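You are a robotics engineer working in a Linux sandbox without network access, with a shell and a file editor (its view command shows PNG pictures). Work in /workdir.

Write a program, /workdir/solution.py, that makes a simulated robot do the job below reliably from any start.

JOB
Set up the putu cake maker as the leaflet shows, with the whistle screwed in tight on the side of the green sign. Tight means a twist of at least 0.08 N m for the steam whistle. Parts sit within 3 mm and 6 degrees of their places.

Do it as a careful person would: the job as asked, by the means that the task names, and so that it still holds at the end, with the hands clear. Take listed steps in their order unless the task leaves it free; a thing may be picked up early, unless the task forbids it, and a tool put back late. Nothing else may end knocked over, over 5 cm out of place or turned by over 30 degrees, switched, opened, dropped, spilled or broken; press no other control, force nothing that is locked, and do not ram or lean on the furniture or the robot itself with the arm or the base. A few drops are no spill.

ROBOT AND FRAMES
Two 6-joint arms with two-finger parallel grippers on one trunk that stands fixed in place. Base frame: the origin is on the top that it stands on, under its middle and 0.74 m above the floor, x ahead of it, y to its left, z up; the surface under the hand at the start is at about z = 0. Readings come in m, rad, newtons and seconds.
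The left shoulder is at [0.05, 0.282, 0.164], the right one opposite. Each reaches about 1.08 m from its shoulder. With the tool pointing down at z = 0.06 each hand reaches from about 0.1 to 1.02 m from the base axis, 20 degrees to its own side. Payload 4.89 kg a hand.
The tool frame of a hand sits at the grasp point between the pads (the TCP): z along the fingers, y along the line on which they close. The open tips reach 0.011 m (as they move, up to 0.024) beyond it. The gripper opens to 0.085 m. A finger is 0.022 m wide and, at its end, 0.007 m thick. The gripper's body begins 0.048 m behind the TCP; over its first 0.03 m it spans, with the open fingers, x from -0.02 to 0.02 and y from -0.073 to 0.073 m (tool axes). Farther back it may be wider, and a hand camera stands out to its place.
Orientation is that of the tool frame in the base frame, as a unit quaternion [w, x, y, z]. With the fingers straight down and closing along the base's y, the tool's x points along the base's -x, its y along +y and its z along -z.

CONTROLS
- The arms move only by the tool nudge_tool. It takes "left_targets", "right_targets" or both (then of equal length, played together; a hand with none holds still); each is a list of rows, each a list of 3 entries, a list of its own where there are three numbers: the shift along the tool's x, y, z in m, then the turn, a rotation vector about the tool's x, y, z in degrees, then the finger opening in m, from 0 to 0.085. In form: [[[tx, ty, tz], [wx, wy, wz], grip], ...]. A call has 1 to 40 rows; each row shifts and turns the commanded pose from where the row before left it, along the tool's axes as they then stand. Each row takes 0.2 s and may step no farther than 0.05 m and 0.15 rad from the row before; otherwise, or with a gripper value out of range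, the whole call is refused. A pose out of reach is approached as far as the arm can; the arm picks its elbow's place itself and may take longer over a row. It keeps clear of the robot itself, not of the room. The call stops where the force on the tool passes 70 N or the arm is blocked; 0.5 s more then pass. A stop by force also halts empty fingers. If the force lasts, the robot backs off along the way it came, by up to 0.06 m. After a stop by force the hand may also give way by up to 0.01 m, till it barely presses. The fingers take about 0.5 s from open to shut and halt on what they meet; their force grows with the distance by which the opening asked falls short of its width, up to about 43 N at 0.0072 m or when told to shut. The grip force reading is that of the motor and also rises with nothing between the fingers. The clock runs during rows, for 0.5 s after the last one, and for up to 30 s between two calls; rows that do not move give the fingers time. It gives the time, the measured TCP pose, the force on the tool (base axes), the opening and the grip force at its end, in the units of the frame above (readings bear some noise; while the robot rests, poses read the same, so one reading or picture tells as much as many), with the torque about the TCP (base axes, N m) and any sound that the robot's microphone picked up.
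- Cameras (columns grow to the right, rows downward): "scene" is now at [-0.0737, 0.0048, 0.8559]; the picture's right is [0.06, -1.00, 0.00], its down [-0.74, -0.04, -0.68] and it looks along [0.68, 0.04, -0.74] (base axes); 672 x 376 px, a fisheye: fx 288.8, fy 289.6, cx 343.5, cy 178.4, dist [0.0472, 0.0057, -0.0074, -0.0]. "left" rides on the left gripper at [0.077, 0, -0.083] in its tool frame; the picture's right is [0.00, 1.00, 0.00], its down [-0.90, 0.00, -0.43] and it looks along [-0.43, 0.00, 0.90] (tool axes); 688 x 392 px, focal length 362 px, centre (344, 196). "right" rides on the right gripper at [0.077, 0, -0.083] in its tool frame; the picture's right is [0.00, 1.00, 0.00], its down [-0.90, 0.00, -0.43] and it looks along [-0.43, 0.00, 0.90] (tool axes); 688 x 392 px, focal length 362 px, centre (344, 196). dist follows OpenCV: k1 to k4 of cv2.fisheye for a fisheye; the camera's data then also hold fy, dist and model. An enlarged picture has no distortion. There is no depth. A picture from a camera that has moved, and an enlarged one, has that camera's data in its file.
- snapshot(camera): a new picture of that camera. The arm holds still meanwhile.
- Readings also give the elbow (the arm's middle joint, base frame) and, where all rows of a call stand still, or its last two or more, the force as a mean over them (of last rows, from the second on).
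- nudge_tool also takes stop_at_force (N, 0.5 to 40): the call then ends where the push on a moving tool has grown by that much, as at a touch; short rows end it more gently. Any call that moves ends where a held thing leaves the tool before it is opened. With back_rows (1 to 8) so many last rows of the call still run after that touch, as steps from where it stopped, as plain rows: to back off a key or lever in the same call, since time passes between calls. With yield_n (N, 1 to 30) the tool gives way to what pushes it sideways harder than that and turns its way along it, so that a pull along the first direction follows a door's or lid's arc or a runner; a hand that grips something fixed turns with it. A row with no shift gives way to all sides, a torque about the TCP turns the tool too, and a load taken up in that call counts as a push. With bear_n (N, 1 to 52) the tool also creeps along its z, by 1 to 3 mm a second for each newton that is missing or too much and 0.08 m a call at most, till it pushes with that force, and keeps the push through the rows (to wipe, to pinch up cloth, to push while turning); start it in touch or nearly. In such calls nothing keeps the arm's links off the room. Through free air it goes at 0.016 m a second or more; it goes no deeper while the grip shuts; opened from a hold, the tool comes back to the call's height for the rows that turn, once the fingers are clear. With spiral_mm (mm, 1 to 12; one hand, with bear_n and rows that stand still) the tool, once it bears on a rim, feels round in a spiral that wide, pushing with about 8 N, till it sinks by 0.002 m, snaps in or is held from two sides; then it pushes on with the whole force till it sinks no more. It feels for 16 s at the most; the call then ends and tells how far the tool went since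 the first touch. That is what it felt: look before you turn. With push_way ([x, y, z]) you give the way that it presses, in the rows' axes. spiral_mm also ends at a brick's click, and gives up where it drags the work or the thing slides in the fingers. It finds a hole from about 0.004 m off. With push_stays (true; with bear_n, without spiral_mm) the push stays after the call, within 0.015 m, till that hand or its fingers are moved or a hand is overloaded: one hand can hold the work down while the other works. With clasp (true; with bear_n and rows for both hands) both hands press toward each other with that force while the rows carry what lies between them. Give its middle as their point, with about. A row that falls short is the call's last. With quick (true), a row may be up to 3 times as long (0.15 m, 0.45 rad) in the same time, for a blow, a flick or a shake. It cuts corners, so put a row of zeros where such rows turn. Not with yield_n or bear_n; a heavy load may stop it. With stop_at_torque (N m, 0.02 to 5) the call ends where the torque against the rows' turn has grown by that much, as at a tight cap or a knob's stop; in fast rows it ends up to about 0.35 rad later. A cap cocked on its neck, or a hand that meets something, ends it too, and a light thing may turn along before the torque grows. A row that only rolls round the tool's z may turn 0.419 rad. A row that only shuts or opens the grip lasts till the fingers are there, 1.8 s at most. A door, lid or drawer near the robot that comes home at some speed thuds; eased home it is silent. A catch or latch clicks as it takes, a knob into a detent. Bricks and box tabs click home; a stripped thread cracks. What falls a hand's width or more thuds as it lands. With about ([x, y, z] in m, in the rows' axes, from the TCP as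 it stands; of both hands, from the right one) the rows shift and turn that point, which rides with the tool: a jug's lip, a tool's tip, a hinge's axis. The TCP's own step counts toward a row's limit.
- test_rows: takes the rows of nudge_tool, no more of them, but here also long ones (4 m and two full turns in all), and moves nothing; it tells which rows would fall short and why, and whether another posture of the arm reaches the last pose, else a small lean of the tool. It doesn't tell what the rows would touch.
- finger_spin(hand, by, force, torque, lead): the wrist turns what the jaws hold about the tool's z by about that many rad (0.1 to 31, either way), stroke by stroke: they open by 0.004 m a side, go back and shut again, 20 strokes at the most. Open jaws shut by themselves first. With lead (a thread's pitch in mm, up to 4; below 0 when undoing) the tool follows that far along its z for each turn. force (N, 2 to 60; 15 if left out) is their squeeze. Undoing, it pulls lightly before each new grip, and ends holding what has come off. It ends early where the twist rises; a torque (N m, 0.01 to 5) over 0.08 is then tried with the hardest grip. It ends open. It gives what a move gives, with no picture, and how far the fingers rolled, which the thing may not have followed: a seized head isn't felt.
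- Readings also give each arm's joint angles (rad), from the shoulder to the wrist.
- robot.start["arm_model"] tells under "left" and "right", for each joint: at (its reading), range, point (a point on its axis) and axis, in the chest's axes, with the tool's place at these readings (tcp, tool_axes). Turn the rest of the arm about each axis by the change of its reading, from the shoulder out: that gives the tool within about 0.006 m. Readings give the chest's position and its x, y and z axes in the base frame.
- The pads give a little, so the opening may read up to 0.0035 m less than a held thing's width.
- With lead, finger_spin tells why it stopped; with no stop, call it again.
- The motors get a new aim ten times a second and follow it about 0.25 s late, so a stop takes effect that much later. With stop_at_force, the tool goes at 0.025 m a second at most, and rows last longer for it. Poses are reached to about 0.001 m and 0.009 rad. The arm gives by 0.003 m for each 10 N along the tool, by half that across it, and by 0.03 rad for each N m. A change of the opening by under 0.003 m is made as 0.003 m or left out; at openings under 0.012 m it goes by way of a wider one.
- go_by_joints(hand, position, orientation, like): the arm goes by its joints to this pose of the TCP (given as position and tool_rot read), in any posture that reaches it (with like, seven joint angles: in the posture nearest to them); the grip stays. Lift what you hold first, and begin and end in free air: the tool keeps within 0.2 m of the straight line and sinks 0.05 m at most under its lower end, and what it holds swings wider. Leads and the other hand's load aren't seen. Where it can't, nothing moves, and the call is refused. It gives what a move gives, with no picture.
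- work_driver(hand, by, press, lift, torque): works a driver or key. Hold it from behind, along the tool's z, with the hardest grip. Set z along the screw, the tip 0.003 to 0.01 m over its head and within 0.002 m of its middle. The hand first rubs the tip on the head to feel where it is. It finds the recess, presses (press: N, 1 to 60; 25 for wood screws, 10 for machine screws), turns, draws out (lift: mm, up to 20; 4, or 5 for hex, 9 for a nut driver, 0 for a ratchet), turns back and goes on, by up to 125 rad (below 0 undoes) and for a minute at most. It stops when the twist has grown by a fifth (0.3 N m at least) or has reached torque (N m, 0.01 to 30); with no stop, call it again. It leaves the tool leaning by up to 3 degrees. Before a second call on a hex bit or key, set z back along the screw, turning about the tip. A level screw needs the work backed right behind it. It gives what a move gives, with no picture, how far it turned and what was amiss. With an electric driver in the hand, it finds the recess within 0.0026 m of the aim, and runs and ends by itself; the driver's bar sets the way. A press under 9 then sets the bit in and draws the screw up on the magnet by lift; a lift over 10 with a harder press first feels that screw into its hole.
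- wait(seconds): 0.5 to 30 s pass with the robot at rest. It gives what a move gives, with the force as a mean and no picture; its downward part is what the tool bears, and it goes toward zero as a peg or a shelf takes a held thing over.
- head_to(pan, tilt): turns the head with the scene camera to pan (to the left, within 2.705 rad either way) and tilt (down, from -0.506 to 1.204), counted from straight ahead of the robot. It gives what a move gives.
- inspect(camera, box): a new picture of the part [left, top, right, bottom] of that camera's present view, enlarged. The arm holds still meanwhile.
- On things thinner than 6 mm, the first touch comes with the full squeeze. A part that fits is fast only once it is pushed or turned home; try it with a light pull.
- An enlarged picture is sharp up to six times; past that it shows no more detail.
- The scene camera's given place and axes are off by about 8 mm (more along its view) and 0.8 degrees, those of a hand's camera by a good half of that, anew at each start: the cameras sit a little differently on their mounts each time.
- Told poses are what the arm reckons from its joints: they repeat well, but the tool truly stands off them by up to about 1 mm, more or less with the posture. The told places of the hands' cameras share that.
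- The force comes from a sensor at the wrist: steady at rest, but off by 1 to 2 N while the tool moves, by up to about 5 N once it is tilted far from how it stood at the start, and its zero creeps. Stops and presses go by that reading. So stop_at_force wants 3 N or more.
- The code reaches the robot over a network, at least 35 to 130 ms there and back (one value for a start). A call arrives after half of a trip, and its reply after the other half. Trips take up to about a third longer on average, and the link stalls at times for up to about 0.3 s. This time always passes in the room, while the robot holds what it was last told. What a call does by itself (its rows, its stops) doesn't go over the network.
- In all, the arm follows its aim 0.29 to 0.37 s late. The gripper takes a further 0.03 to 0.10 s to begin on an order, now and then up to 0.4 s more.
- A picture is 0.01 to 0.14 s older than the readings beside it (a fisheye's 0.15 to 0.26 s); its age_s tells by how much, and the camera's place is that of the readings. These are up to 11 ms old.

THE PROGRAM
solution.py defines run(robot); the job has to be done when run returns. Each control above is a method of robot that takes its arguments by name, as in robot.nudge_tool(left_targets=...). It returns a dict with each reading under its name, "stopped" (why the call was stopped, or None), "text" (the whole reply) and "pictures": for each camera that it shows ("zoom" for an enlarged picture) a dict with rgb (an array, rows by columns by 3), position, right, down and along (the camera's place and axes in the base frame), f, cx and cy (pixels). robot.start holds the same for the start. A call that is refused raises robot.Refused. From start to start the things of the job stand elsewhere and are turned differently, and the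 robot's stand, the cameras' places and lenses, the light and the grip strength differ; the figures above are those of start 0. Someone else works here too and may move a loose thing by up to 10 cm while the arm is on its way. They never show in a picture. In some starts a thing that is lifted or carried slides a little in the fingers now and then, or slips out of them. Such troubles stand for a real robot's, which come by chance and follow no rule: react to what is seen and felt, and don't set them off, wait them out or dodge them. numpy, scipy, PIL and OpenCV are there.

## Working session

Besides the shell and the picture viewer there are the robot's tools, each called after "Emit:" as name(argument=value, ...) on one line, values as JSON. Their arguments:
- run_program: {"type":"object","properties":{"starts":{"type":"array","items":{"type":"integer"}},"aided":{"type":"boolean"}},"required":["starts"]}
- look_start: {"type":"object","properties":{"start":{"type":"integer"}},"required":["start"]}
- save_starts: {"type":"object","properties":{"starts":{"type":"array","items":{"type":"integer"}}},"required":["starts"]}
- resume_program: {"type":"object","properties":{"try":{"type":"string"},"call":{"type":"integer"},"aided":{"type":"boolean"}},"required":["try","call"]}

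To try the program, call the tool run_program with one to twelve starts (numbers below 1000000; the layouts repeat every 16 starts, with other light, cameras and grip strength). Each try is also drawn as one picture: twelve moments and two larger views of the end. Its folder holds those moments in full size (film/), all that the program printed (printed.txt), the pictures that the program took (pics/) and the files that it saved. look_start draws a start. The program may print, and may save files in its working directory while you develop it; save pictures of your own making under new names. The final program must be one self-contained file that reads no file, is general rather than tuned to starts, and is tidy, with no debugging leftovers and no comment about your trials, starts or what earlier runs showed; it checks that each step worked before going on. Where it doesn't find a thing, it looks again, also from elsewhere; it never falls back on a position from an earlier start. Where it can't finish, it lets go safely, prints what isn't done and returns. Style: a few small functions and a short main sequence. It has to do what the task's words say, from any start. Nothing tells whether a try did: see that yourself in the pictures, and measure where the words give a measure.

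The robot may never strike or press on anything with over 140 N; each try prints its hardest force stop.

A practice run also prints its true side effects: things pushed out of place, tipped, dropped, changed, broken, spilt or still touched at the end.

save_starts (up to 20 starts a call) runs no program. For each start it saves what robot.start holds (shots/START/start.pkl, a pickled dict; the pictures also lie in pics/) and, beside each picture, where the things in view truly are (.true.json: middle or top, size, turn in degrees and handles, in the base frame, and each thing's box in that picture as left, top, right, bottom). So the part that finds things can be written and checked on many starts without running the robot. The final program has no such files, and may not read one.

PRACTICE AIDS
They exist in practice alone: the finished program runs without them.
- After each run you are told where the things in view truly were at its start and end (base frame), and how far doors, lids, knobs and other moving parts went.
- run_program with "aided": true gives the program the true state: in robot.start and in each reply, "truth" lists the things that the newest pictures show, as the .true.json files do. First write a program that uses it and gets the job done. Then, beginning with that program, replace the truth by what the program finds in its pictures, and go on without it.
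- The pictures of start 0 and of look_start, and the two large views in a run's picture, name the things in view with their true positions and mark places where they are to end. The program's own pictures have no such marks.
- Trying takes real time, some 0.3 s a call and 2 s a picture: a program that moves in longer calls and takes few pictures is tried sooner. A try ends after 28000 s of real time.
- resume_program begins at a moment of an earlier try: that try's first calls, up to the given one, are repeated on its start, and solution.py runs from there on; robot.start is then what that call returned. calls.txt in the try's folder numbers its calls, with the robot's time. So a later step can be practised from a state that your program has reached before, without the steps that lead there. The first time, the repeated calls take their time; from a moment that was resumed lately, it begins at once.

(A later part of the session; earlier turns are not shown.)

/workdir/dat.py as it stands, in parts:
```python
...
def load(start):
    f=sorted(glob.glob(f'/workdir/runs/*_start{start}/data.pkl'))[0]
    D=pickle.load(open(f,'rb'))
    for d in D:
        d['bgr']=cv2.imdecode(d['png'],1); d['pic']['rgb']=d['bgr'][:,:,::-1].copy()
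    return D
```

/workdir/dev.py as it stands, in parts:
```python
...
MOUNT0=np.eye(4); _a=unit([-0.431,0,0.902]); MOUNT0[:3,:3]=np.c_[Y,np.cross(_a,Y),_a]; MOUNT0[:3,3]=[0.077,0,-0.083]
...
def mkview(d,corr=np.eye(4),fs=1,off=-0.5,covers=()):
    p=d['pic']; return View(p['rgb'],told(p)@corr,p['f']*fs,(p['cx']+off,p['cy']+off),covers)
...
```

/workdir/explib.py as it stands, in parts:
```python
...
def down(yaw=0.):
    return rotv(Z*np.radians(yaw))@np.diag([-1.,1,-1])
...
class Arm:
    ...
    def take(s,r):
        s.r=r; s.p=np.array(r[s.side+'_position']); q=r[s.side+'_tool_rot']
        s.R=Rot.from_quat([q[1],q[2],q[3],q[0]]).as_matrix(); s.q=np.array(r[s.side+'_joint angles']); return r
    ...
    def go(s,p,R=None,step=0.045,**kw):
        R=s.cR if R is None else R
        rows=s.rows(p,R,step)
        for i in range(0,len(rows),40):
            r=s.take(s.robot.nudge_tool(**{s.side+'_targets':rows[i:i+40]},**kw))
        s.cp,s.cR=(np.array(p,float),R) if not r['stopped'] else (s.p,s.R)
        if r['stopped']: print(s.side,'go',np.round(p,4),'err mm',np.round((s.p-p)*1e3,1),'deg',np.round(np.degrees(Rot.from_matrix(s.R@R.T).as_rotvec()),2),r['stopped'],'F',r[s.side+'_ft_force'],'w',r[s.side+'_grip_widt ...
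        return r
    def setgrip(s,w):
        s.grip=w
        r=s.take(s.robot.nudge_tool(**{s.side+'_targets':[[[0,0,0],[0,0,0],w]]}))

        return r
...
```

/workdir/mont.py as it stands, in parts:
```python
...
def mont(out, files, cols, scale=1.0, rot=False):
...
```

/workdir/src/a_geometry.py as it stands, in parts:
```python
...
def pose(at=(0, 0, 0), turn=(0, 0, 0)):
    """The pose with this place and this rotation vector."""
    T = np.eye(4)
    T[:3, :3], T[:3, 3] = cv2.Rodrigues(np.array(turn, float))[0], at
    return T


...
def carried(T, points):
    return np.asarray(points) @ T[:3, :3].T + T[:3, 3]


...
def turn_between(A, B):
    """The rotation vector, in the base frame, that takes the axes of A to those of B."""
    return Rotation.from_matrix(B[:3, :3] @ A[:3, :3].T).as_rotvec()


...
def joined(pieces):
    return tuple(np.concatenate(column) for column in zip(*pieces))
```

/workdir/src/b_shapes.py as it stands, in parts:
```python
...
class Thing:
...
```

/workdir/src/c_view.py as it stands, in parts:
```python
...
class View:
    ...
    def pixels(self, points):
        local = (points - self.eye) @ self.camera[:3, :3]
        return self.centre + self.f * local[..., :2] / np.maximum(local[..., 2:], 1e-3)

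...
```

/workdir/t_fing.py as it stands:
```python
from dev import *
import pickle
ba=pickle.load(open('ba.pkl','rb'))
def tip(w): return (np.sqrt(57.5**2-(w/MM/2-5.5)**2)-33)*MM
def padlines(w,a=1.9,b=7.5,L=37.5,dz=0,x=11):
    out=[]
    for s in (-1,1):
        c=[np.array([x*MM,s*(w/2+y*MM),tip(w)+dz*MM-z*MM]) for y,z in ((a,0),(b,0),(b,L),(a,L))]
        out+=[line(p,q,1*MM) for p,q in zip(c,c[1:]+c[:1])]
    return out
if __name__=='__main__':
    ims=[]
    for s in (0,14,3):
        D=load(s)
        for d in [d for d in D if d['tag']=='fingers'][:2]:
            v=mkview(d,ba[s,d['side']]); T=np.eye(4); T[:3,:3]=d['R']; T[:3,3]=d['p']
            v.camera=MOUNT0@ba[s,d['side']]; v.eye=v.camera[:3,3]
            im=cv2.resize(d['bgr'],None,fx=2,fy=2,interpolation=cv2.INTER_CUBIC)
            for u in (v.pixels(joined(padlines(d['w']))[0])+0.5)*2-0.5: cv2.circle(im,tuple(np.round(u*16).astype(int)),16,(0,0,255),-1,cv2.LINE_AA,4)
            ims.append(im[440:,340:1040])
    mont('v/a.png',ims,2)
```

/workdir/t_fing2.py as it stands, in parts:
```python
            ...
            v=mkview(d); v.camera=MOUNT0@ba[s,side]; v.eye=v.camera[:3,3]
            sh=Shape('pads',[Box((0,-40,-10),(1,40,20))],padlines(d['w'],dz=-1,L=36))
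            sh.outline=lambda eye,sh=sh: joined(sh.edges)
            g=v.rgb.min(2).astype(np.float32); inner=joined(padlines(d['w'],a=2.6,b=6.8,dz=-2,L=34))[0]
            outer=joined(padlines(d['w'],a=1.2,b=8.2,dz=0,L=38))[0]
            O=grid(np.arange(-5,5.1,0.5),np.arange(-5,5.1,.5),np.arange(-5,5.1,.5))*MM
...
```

```bash
cd /workdir; cat > t_fing3.py <<'E'
from t_fing import *
from scipy.optimize import least_squares
from scipy.sparse import lil_matrix
import sys
cams=pickle.load(open('cams.pkl','rb'))
def proj(C,f,c,P):
    l=(P-C[:3,3])@C[:3,:3]; return c+f*l[:,:2]/l[:,2:]
G=12
def fpts(g,w,P,eid):
    P=P.copy(); s=np.sign(P[:,1]); e=eid%4; k=0 if w<0.02 else 1 if w<0.06 else 2
    z0=P[:,2]-tip(w)+0.019
    P[:,1]+=s*(np.where(e==3,g[0],0)+np.where(e==1,g[1],0)+(0,g[8],g[9])[k]+z0*(g[7],g[10],g[11])[k])
    P[:,2]+=np.where(e==0,g[2],0)+np.where(e==2,g[3],0)+(0,g[5],g[6])[k]
    P[:,0]+=g[4]
    return P
def cres(g,x,c,usef):
    C=pose(x[:3],x[3:6]); T=c['lid']@pose(x[6:9],x[9:12]); fs=1+x[12]*usef
    r=[0.15*((proj(tc@C,f*fs,cc,carried(T,P))*ac).sum(1)-m) for tc,f,cc,P,ac,m in c['obs']]
    r+=[(proj(MOUNT0@C,362*fs,cc,fpts(g,w,P,eid))*ac).sum(1)-m for w,cc,P,eid,ac,m in c['fo']]
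    return np.r_[np.concatenate(r),x[12]*0.1,(Thing(LID,T).middle-c['tr'])*[1e3,1e3,500]]
for usef in (0,1):
    x0=np.zeros(G+13*len(cams))
    for i,c in enumerate(cams): B=ba[c['s'],c['side']]; x0[G+13*i:G+13*i+6]=np.r_[B[:3,3],turn_between(np.eye(4),B)]
    def res(x): return np.concatenate([cres(x[:G],x[G+13*i:G+13*i+13],c,usef) for i,c in enumerate(cams)])
    x=x0
    for it in range(14):
        H=np.eye(len(x))*1e2; b=np.zeros(len(x))
        for i,c in enumerate(cams):
            idx=np.r_[:G,G+13*i:G+13*i+13]; y=x[idx]; f=lambda y: cres(y[:G],y[G:],c,usef); r=f(y)
            J=np.array([(f(y+1e-6*e)-r)/1e-6 for e in np.eye(len(y))]).T; wt=1/(1+(r/(0.4 if it>4 else 2))**2); wt[-4:]=1
            H[np.ix_(idx,idx)]+=J.T*wt@J; b[idx]-=J.T@(wt*r)
        x=x+np.linalg.solve(H,b)
    print('usef',usef,'g',np.round(x[:G]*1e3,2)); out={}
    for i,c in enumerate(cams):
        y=x[G+13*i:G+13*i+13]; r=cres(x[:G],y,c,usef); n=sum(len(o[5]) for o in c['obs'])
        T=c['lid']@pose(y[6:9],y[9:12]); out[c['s'],c['side']]=(pose(y[:3],y[3:6]),1+y[12]*usef)
        print(c['s'],c['side'][0],'mm',np.round(y[:3]*1e3,1),'deg',np.round(y[3:6]/DEG,2),'f',round(y[12],4),'lid rms',round(r[:n].std()/.15,2),'fing med',np.round(np.percentile(abs(r[n:-4]),[50,80,95]),2),'lid err',np.round((Thing(LID,T).middle-c['tr'])*1e3,1))
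    pickle.dump(out,open(f'ba{usef}.pkl','wb'))
E
time python3 t_fing3.py
```

```text
usef 0 g [-0.37 -0.79 -1.36  0.2  -1.04  0.02  0.1   1.27  0.1   0.08  1.19  1.14]
0 l mm [0.7 4.6 8.3] deg [ 0.2  -0.09 -0.06] f 0.0 lid rms 0.54 fing med [0.14 0.28 0.44] lid err [-0.   1.6  0.4]
0 r mm [-4.3 -3.6  5.5] deg [ 0.26 -0.18  1.44] f 0.0 lid rms 0.68 fing med [0.25 1.79 2.84] lid err [ 0.7  0.8 -0.3]
1 l mm [1.4 0.5 6.3] deg [0.23 0.58 0.05] f 0.0 lid rms 0.42 fing med [0.18 0.3  0.42] lid err [ 1.   0.3 -0.6]
1 r mm [-6.8 -5.4  1.7] deg [-0.03  0.24 -0.28] f 0.0 lid rms 0.65 fing med [0.17 0.39 0.54] lid err [ 0.4 -0.  -0.6]
2 l mm [2.3 0.3 5.1] deg [ 0.38 -0.13 -0.28] f 0.0 lid rms 0.56 fing med [0.16 0.28 0.41] lid err [ 0.7  0.3 -1. ]
2 r mm [ 3.7  4.2 -2.4] deg [-0.04  0.35  0.19] f 0.0 lid rms 0.59 fing med [0.15 0.28 0.43] lid err [-0.   1.2 -0.7]
3 l mm [-1.5 -0.1  6.7] deg [ 0.1  -0.6  -0.11] f 0.0 lid rms 0.54 fing med [0.13 0.24 0.35] lid err [-0.4 -0.9 -0.2]
3 r mm [ 1.7 -0.6 -7.7] deg [-0.39  0.52  1.  ] f 0.0 lid rms 0.78 fing med [0.52 1.92 2.78] lid err [-0.2  0.2  0.5]
4 l mm [-1.   3.4  7.2] deg [-0.08  0.36 -0.19] f 0.0 lid rms 0.52 fing med [0.13 0.26 0.37] lid err [-0.7 -0.2 -0.7]
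4 r mm [-2.6 -0.8 -5.7] deg [0.31 0.02 0.55] f 0.0 lid rms 0.65 fing med [0.18 0.34 0.63] lid err [ 1.8  0.1 -1. ]
5 l mm [ 5.4  3.7 -9.9] deg [ 0.35 -0.06  0.02] f 0.0 lid rms 0.53 fing med [0.09 0.18 0.31] lid err [-1.3  0.3 -0.8]
5 r mm [-1.5  1.8 -0.1] deg [-0.19 -0.44  1.13] f 0.0 lid rms 0.59 fing med [0.3  1.83 3.04] lid err [ 0.  -0.8 -0.2]
6 l mm [  0.9  -1.3 -10. ] deg [ 0.38 -0.21  0.02] f 0.0 lid rms 1.06 fing med [0.1  0.19 4.66] lid err [ 0.   0.  -2.8]
6 r mm [ 1.8  0.2 13. ] deg [0.28 0.12 1.51] f 0.0 lid rms 0.95 fing med [0.27 2.17 3.13] lid err [ 0.8 -0.4 -0.4]
13 l mm [-2.   1.3 -6.2] deg [ 0.35  0.33 -0.17] f 0.0 lid rms 0.68 fing med [0.11 0.2  0.29] lid err [ 1.  -0.9 -0.4]
13 r mm [ 6.5 -2.5 -7.8] deg [-0.09 -0.06 -0.05] f 0.0 lid rms 0.58 fing med [0.35 0.95 4.72] lid err [-0.  -0.1 -0.5]
14 l mm [-0.6 -3.2  3.1] deg [ 0.43  0.31 -0.42] f 0.0 lid rms 0.64 fing med [0.13 0.31 0.42] lid err [-1.6 -0.1 -1.4]
14 r mm [-0.8  4.  -7.8] deg [-0.3   0.36  0.11] f 0.0 lid rms 0.71 fing med [0.08 0.17 4.47] lid err [-0.1 -0.6  0.1]
15 l mm [-1.2  1.6 -1.7] deg [ 0.16  0.32 -0.05] f 0.0 lid rms 0.56 fing med [0.1  0.19 0.26] lid err [-0.8 -0.8 -1. ]
15 r mm [-1.4  3.5 -6.8] deg [0.66 0.09 0.97] f 0.0 lid rms 0.62 fing med [0.4  1.89 2.92] lid err [ 0.3 -0.2 -0.2]
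usef 1 g [-0.02 -0.2  -0.7  -0.8  -1.53 -0.09 -0.57  0.21  0.87  1.84 -1.53 -4.22]
0 l mm [0.7 4.2 2.3] deg [ 0.14 -0.09 -0.07] f 0.0157 lid rms 0.55 fing med [0.13 0.27 0.4 ] lid err [-0.   1.6  0.2]
0 r mm [-4.5 -4.4 -1.6] deg [ 0.18 -0.13  1.47] f 0.0214 lid rms 0.63 fing med [0.24 1.9  2.85] lid err [ 0.6  0.8 -1. ]
1 l mm [ 1.5 -0.2  0.3] deg [0.12 0.57 0.05] f 0.0138 lid rms 0.41 fing med [0.18 0.29 0.41] lid err [ 1.   0.3 -0.5]
1 r mm [-7.3 -6.5 -4.7] deg [-0.17  0.29 -0.28] f 0.0155 lid rms 0.65 fing med [0.17 0.38 0.53] lid err [ 0.4 -0.  -0.7]
2 l mm [ 2.4 -0.4 -0.7] deg [ 0.25 -0.15 -0.28] f 0.0119 lid rms 0.53 fing med [0.17 0.28 0.42] lid err [ 0.7  0.3 -0.6]
2 r mm [ 3.9  3.7 -9.1] deg [-0.11  0.32  0.18] f 0.0153 lid rms 0.6 fing med [0.14 0.27 0.42] lid err [-0.   1.2 -0.7]
3 l mm [-1.6 -0.8  1. ] deg [-0.03 -0.58 -0.11] f 0.0116 lid rms 0.47 fing med [0.12 0.22 0.33] lid err [-0.5 -0.8  0.2]
3 r mm [  1.9  -1.2 -16. ] deg [-0.43  0.47  1.03] f 0.0241 lid rms 0.79 fing med [0.46 1.87 2.83] lid err [-0.2  0.1 -0.4]
4 l mm [-1.1  2.9  1.3] deg [-0.17  0.36 -0.19] f 0.0129 lid rms 0.49 fing med [0.11 0.26 0.37] lid err [-0.7 -0.2 -0.5]
4 r mm [ -2.8  -1.6 -12.8] deg [0.2  0.04 0.55] f 0.0173 lid rms 0.68 fing med [0.18 0.34 0.61] lid err [ 1.8  0.1 -1.2]
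5 l mm [  5.7   3.1 -17.2] deg [ 0.26 -0.11  0.01] f 0.0159 lid rms 0.51 fing med [0.09 0.18 0.31] lid err [-1.3  0.3 -0.7]
5 r mm [-1.5  1.3 -7.5] deg [-0.23 -0.43  1.16] f 0.0212 lid rms 0.61 fing med [0.27 1.7  3.03] lid err [ 0.  -0.9 -0.9]
6 l mm [  0.9  -2.2 -15.7] deg [ 0.23 -0.21 -0.01] f 0.0028 lid rms 0.59 fing med [0.11 0.23 4.71] lid err [-0.3  0.4 -1.6]
6 r mm [ 1.9 -0.4  6.9] deg [0.22 0.1  1.53] f 0.0187 lid rms 0.94 fing med [0.24 2.1  3.12] lid err [ 0.7 -0.3 -0.9]
13 l mm [ -2.1   0.6 -13.1] deg [ 0.24  0.35 -0.16] f 0.0149 lid rms 0.65 fing med [0.11 0.2  0.28] lid err [ 1.  -0.9 -0.3]
13 r mm [  7.2  -3.7 -17.2] deg [-0.24 -0.16  0.53] f 0.0232 lid rms 0.64 fing med [0.36 1.7  2.9 ] lid err [ 0.  -0.2 -0.8]
14 l mm [-0.6 -4.1 -3.1] deg [ 0.29  0.31 -0.43] f 0.0139 lid rms 0.6 fing med [0.14 0.29 0.4 ] lid err [-1.5 -0.1 -1.4]
14 r mm [ -0.8   3.5 -14.8] deg [-0.38  0.36  0.11] f 0.0151 lid rms 0.64 fing med [0.09 0.17 4.48] lid err [-0.1 -0.6  0.3]
15 l mm [-1.3  0.9 -8.2] deg [ 0.05  0.32 -0.04] f 0.0138 lid rms 0.55 fing med [0.11 0.19 0.26] lid err [-0.8 -0.8 -0.7]
15 r mm [ -1.5   3.4 -15.5] deg [0.67 0.11 0.98] f 0.0262 lid rms 0.61 fing med [0.37 1.87 2.88] lid err [ 0.2 -0.2 -1.2]
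real	0m5.236s
user	0m10.147s
sys	0m0.076s
```

```bash
cd /workdir; cat > t1.py <<'E'
from t_fing import *
b0=pickle.load(open('ba0.pkl','rb'))
ims=[]
for s in (0,6,15):
    D=load(s)
    for d in [d for d in D if d['tag']=='fingers'][:2]:
        v=mkview(d); v.camera=MOUNT0@b0[s,d['side']][0]; v.eye=v.camera[:3,3]
        im=cv2.resize(d['bgr'],None,fx=2,fy=2,interpolation=cv2.INTER_CUBIC)
        for u in (v.pixels(joined(padlines(d['w'],1.53,6.71,34.44,-2.36,9.96))[0][::2])+0.5)*2-0.5: cv2.circle(im,tuple(np.round(u*16).astype(int)),16,(0,0,255),-1,cv2.LINE_AA,4)
        ims.append(im[440:,340:1040])
mont('v/a.png',ims,2)
E
python3 t1.py
```

```text
(no output)
```

View /workdir/v/a.png

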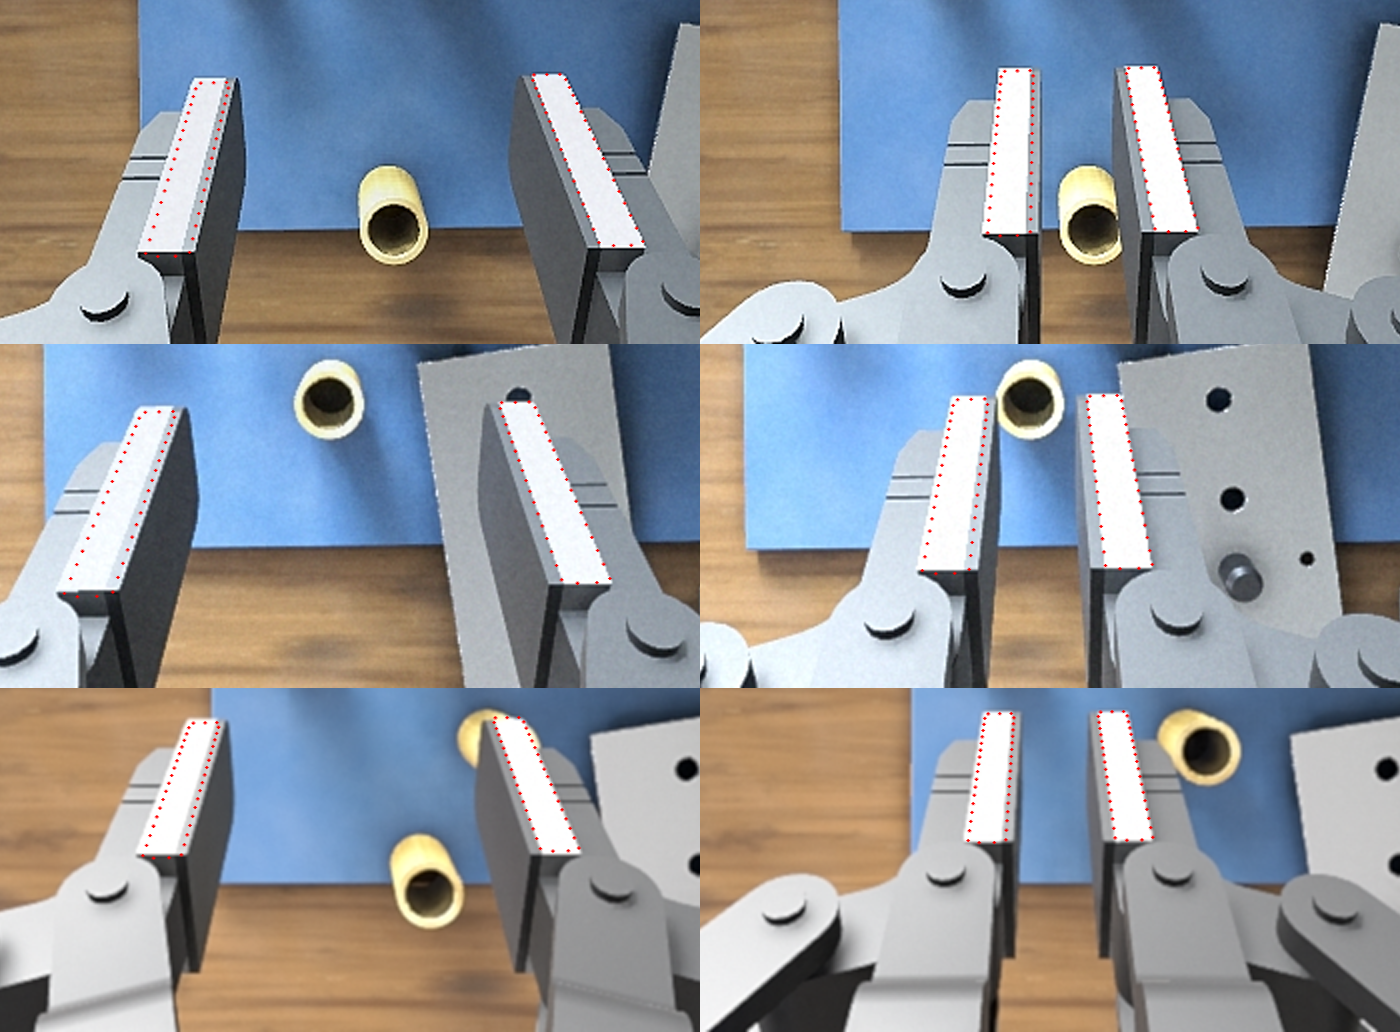

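```bash
cd /workdir; sed -i 's/def padlines(w,a=1.9,b=7.5,L=37.5,dz=0,x=11)/def padlines(w,a=1.53,b=6.71,L=34.44,dz=-2.36,x=9.96)/' t_fing.py
sed -i "s/padlines(d\['w'\],dz=-1,L=36)/padlines(d['w'])/; s/a=2.6,b=6.8,dz=-2,L=34/a=2.0,b=6.2,dz=-3,L=33.2/; s/a=1.2,b=8.2,dz=0,L=38/a=1.0,b=7.2,dz=-1.7,L=35.7/" t_fing2.py; python3 t_fing2.py | awk 'NR%3==1'; python3 t_fing3.py
```

```text
0 left 0.0451 0.91 0.96 [-0.3  1.4 -0.3]
0 right 0.0451 0.9 0.96 [ 0.2 -2.9  0. ]
1 left 0.0452 0.93 0.99 [ 1.2  0.2 -0.5]
1 right 0.0452 0.94 0.96 [0.3 0.9 0. ]
2 left 0.0452 0.89 0.95 [ 1.2  0.3 -0.8]
2 right 0.0452 0.91 0.94 [ 1.2  0.1 -0. ]
3 left 0.0452 0.94 0.97 [ 1.1  0.3 -1.2]
3 right 0.0452 0.64 0.71 [-1.5  2.6  2.8]
4 left 0.0452 0.93 0.97 [ 1.5 -0.6 -0.5]
4 right 0.0452 0.91 0.96 [ 0.4 -0.9  0.1]
5 left 0.0452 0.91 0.95 [ 1.2  1.  -0. ]
5 right 0.0452 0.69 0.76 [-1.5  0.7  2.1]
6 left 0.0451 0.9 0.95 [ 2.6 -0.7 -5.5]
6 right 0.0451 0.71 0.78 [-2.5 -2.   1.7]
13 left 0.0451 0.92 0.94 [ 0.9  0.3 -0.9]
13 right 0.0451 0.66 0.72 [-1.9  0.6  2.4]
14 left 0.0451 0.92 0.96 [ 0.7  0.8 -0.4]
14 right 0.0451 0.9 0.96 [ 0.6  1.1 -1. ]
15 left 0.0452 0.92 0.96 [-0.  -0.6  0. ]
15 right 0.0452 0.83 0.9 [-0.5 -0.9  0.4]
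usef 0 g [-0.27 -0.49 -4.57 -3.22  2.7   0.15  0.67  0.25 -0.58 -1.37  0.33  0.82]
0 l mm [0.6 4.5 7.6] deg [ 0.18 -0.09 -0.06] f 0.0 lid rms 0.53 fing med [0.12 0.31 0.52] lid err [-0.   1.6  0.6]
0 r mm [-4.2 -2.4  6.2] deg [ 0.43 -0.17  0.6 ] f 0.0 lid rms 0.56 fing med [0.16 0.35 5.08] lid err [ 0.7  0.9 -0.6]
1 l mm [1.3 0.6 5.7] deg [0.22 0.59 0.06] f 0.0 lid rms 0.39 fing med [0.15 0.27 0.44] lid err [ 1.   0.3 -0.3]
1 r mm [-6.5 -5.   1.2] deg [ 0.02  0.19 -0.24] f 0.0 lid rms 0.64 fing med [0.14 0.33 0.45] lid err [ 0.4 -0.  -0.3]
2 l mm [2.1 0.4 4.5] deg [ 0.37 -0.11 -0.35] f 0.0 lid rms 0.53 fing med [0.13 0.25 0.36] lid err [ 0.7  0.3 -0.7]
2 r mm [ 3.5  4.2 -2.7] deg [-0.05  0.38  0.21] f 0.0 lid rms 0.57 fing med [0.13 0.24 0.37] lid err [-0.   1.2 -0.5]
3 l mm [-1.4  0.1  6.1] deg [ 0.1  -0.6  -0.11] f 0.0 lid rms 0.49 fing med [0.12 0.25 0.44] lid err [-0.4 -0.8  0.1]
3 r mm [ 1.6 -0.4 -8. ] deg [-0.36  0.53  1.06] f 0.0 lid rms 0.79 fing med [0.49 1.61 2.64] lid err [-0.2  0.2  0.6]
4 l mm [-1.   3.4  6.5] deg [-0.08  0.35 -0.18] f 0.0 lid rms 0.49 fing med [0.12 0.27 0.45] lid err [-0.8 -0.2 -0.5]
4 r mm [-2.4 -0.6 -5.9] deg [ 0.32 -0.    0.6 ] f 0.0 lid rms 0.65 fing med [0.13 0.26 0.45] lid err [ 1.8  0.1 -0.9]
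5 l mm [ 5.1  3.7 -9.9] deg [ 0.35 -0.03  0.02] f 0.0 lid rms 0.53 fing med [0.09 0.15 0.27] lid err [-1.3  0.2 -0.8]
5 r mm [-1.5  2.5  1.1] deg [-0.07 -0.4   0.21] f 0.0 lid rms 0.52 fing med [0.17 0.46 5.68] lid err [-0.1 -0.8 -0.7]
6 l mm [  0.9  -1.1 -10. ] deg [ 0.4  -0.22  0.05] f 0.0 lid rms 1.05 fing med [0.09 0.18 4.45] lid err [ 0.1 -0.  -2.7]
6 r mm [ 1.5  1.2 13.2] deg [0.43 0.2  0.66] f 0.0 lid rms 0.91 fing med [0.17 0.51 6.34] lid err [ 0.7 -0.2 -0.5]
13 l mm [-1.8  1.4 -6.4] deg [ 0.36  0.32 -0.16] f 0.0 lid rms 0.67 fing med [0.13 0.22 0.32] lid err [ 1.  -0.9 -0.3]
13 r mm [ 6.2 -2.2 -7.7] deg [-0.03 -0.02 -0.1 ] f 0.0 lid rms 0.58 fing med [0.28 0.71 5.03] lid err [ 0.  -0.1 -0.5]
14 l mm [-0.5 -2.9  2.5] deg [ 0.46  0.31 -0.42] f 0.0 lid rms 0.62 fing med [0.1  0.35 0.49] lid err [-1.5 -0.1 -1.2]
14 r mm [-0.7  4.  -7.8] deg [-0.31  0.35  0.15] f 0.0 lid rms 0.7 fing med [0.09 0.19 4.28] lid err [-0.1 -0.6  0.2]
15 l mm [-1.1  1.7 -2. ] deg [ 0.16  0.31 -0.04] f 0.0 lid rms 0.55 fing med [0.09 0.17 0.25] lid err [-0.8 -0.8 -0.9]
15 r mm [-1.5  4.2 -5.3] deg [0.78 0.13 0.06] f 0.0 lid rms 0.56 fing med [0.25 0.38 4.72] lid err [ 0.2 -0.  -0.8]
usef 1 g [-0.36 -0.63 -9.48 -7.91  5.46  0.17  0.72 -0.59 -0.75 -1.71 -2.07 -3.53]
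0 l mm [0.6 4.2 1.6] deg [ 0.15 -0.09 -0.06] f 0.0168 lid rms 0.55 fing med [0.12 0.3  0.5 ] lid err [-0.1  1.6  0.3]
0 r mm [-4.1 -2.6  0.2] deg [ 0.4  -0.17  0.63] f 0.0158 lid rms 0.57 fing med [0.16 0.33 4.84] lid err [ 0.6  1.  -0.8]
1 l mm [ 1.3  0.3 -0.2] deg [0.18 0.59 0.05] f 0.0143 lid rms 0.41 fing med [0.15 0.28 0.44] lid err [ 1.1  0.3 -0.4]
1 r mm [-6.3 -5.2 -4.8] deg [-0.01  0.18 -0.22] f 0.0152 lid rms 0.65 fing med [0.14 0.32 0.48] lid err [ 0.5  0.  -0.6]
2 l mm [ 2.1  0.1 -1.2] deg [ 0.31 -0.11 -0.35] f 0.013 lid rms 0.54 fing med [0.14 0.26 0.37] lid err [ 0.7  0.3 -0.6]
2 r mm [ 3.5  3.8 -8.5] deg [-0.1   0.38  0.2 ] f 0.0138 lid rms 0.59 fing med [0.13 0.24 0.37] lid err [ 0.   1.2 -0.6]
3 l mm [-1.4 -0.2  0.4] deg [ 0.05 -0.6  -0.11] f 0.0128 lid rms 0.48 fing med [0.12 0.25 0.42] lid err [-0.4 -0.8  0.2]
3 r mm [  1.6  -0.6 -14.8] deg [-0.35  0.51  1.06] f 0.0211 lid rms 0.8 fing med [0.46 1.62 2.52] lid err [-0.2  0.1 -0.4]
4 l mm [-1.   3.1  0.6] deg [-0.13  0.34 -0.17] f 0.0145 lid rms 0.49 fing med [0.12 0.25 0.42] lid err [-0.7 -0.2 -0.6]
4 r mm [ -2.3  -0.9 -11.9] deg [ 0.28 -0.01  0.61] f 0.015 lid rms 0.68 fing med [0.13 0.26 0.46] lid err [ 1.9  0.1 -1.1]
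5 l mm [  5.    3.3 -15.7] deg [ 0.29 -0.03  0.01] f 0.0125 lid rms 0.51 fing med [0.08 0.15 0.27] lid err [-1.3  0.2 -0.7]
5 r mm [-1.5  2.2 -4.7] deg [-0.1  -0.4   0.21] f 0.0138 lid rms 0.53 fing med [0.15 0.44 5.43] lid err [-0.  -0.8 -0.8]
6 l mm [  0.8  -1.4 -14.5] deg [ 0.34 -0.22  0.02] f 0.0013 lid rms 0.62 fing med [0.12 0.21 4.28] lid err [-0.2  0.3 -1.8]
6 r mm [1.5 0.9 7.1] deg [0.4  0.2  0.64] f 0.0172 lid rms 0.92 fing med [0.14 0.48 6.04] lid err [ 0.7 -0.2 -0.9]
13 l mm [ -1.8   1.1 -12.1] deg [ 0.31  0.31 -0.15] f 0.0126 lid rms 0.65 fing med [0.13 0.22 0.31] lid err [ 1.  -0.9 -0.3]
13 r mm [  6.1  -2.4 -13.6] deg [-0.06 -0.01 -0.11] f 0.0143 lid rms 0.6 fing med [0.29 0.73 4.85] lid err [ 0.  -0.1 -0.7]
14 l mm [-0.5 -3.1 -3.3] deg [ 0.41  0.3  -0.41] f 0.014 lid rms 0.61 fing med [0.1  0.34 0.46] lid err [-1.5 -0.1 -1.3]
14 r mm [ -0.7   3.6 -13.6] deg [-0.35  0.34  0.16] f 0.0125 lid rms 0.65 fing med [0.09 0.19 4.09] lid err [-0.1 -0.6  0.2]
15 l mm [-1.1  1.4 -7.8] deg [ 0.11  0.3  -0.04] f 0.0127 lid rms 0.55 fing med [0.09 0.15 0.23] lid err [-0.8 -0.8 -0.7]
15 r mm [ -1.5   3.9 -11.2] deg [0.74 0.13 0.07] f 0.0151 lid rms 0.58 fing med [0.24 0.38 4.56] lid err [ 0.2 -0.  -1. ]
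```

```bash
cd /workdir; cp body.py body_survey.py; cat > body.py <<'E'
def run(robot):
    L=Arm(robot,'left'); R=Arm(robot,'right'); data=[]
    def keep(tag,A,r):
        pic=list(r['pictures'].values())[0]
        ok,png=cv2.imencode('.png',pic['rgb'][:,:,::-1])
        data.append(dict(tag=tag,side=A.side,pic={k:v for k,v in pic.items() if k!='rgb'},png=png,p=A.p,R=A.R,q=A.q,w=A.r[A.side+'_grip_width']))
    for A,y in ((L,0.5),(R,-0.62)):
        A.go([*A.p[:2],0.38],down(0)); A.go([0.4,y,0.38]); A.go([0.4,y,0.25])
        for w in (0.07,0.045,0.015):
            A.setgrip(w); A.take(robot.wait(seconds=0.5)); keep('pads',A,robot.inspect(camera=A.side,box=[150,171,538,392]))
        if A is L: keep('big',A,robot.inspect(camera=A.side,box=[270,220,420,392]))
    pickle.dump(data,open('fing.pkl','wb'))
E
cat explib.py body.py > solution.py
```

```text
(no output)
```

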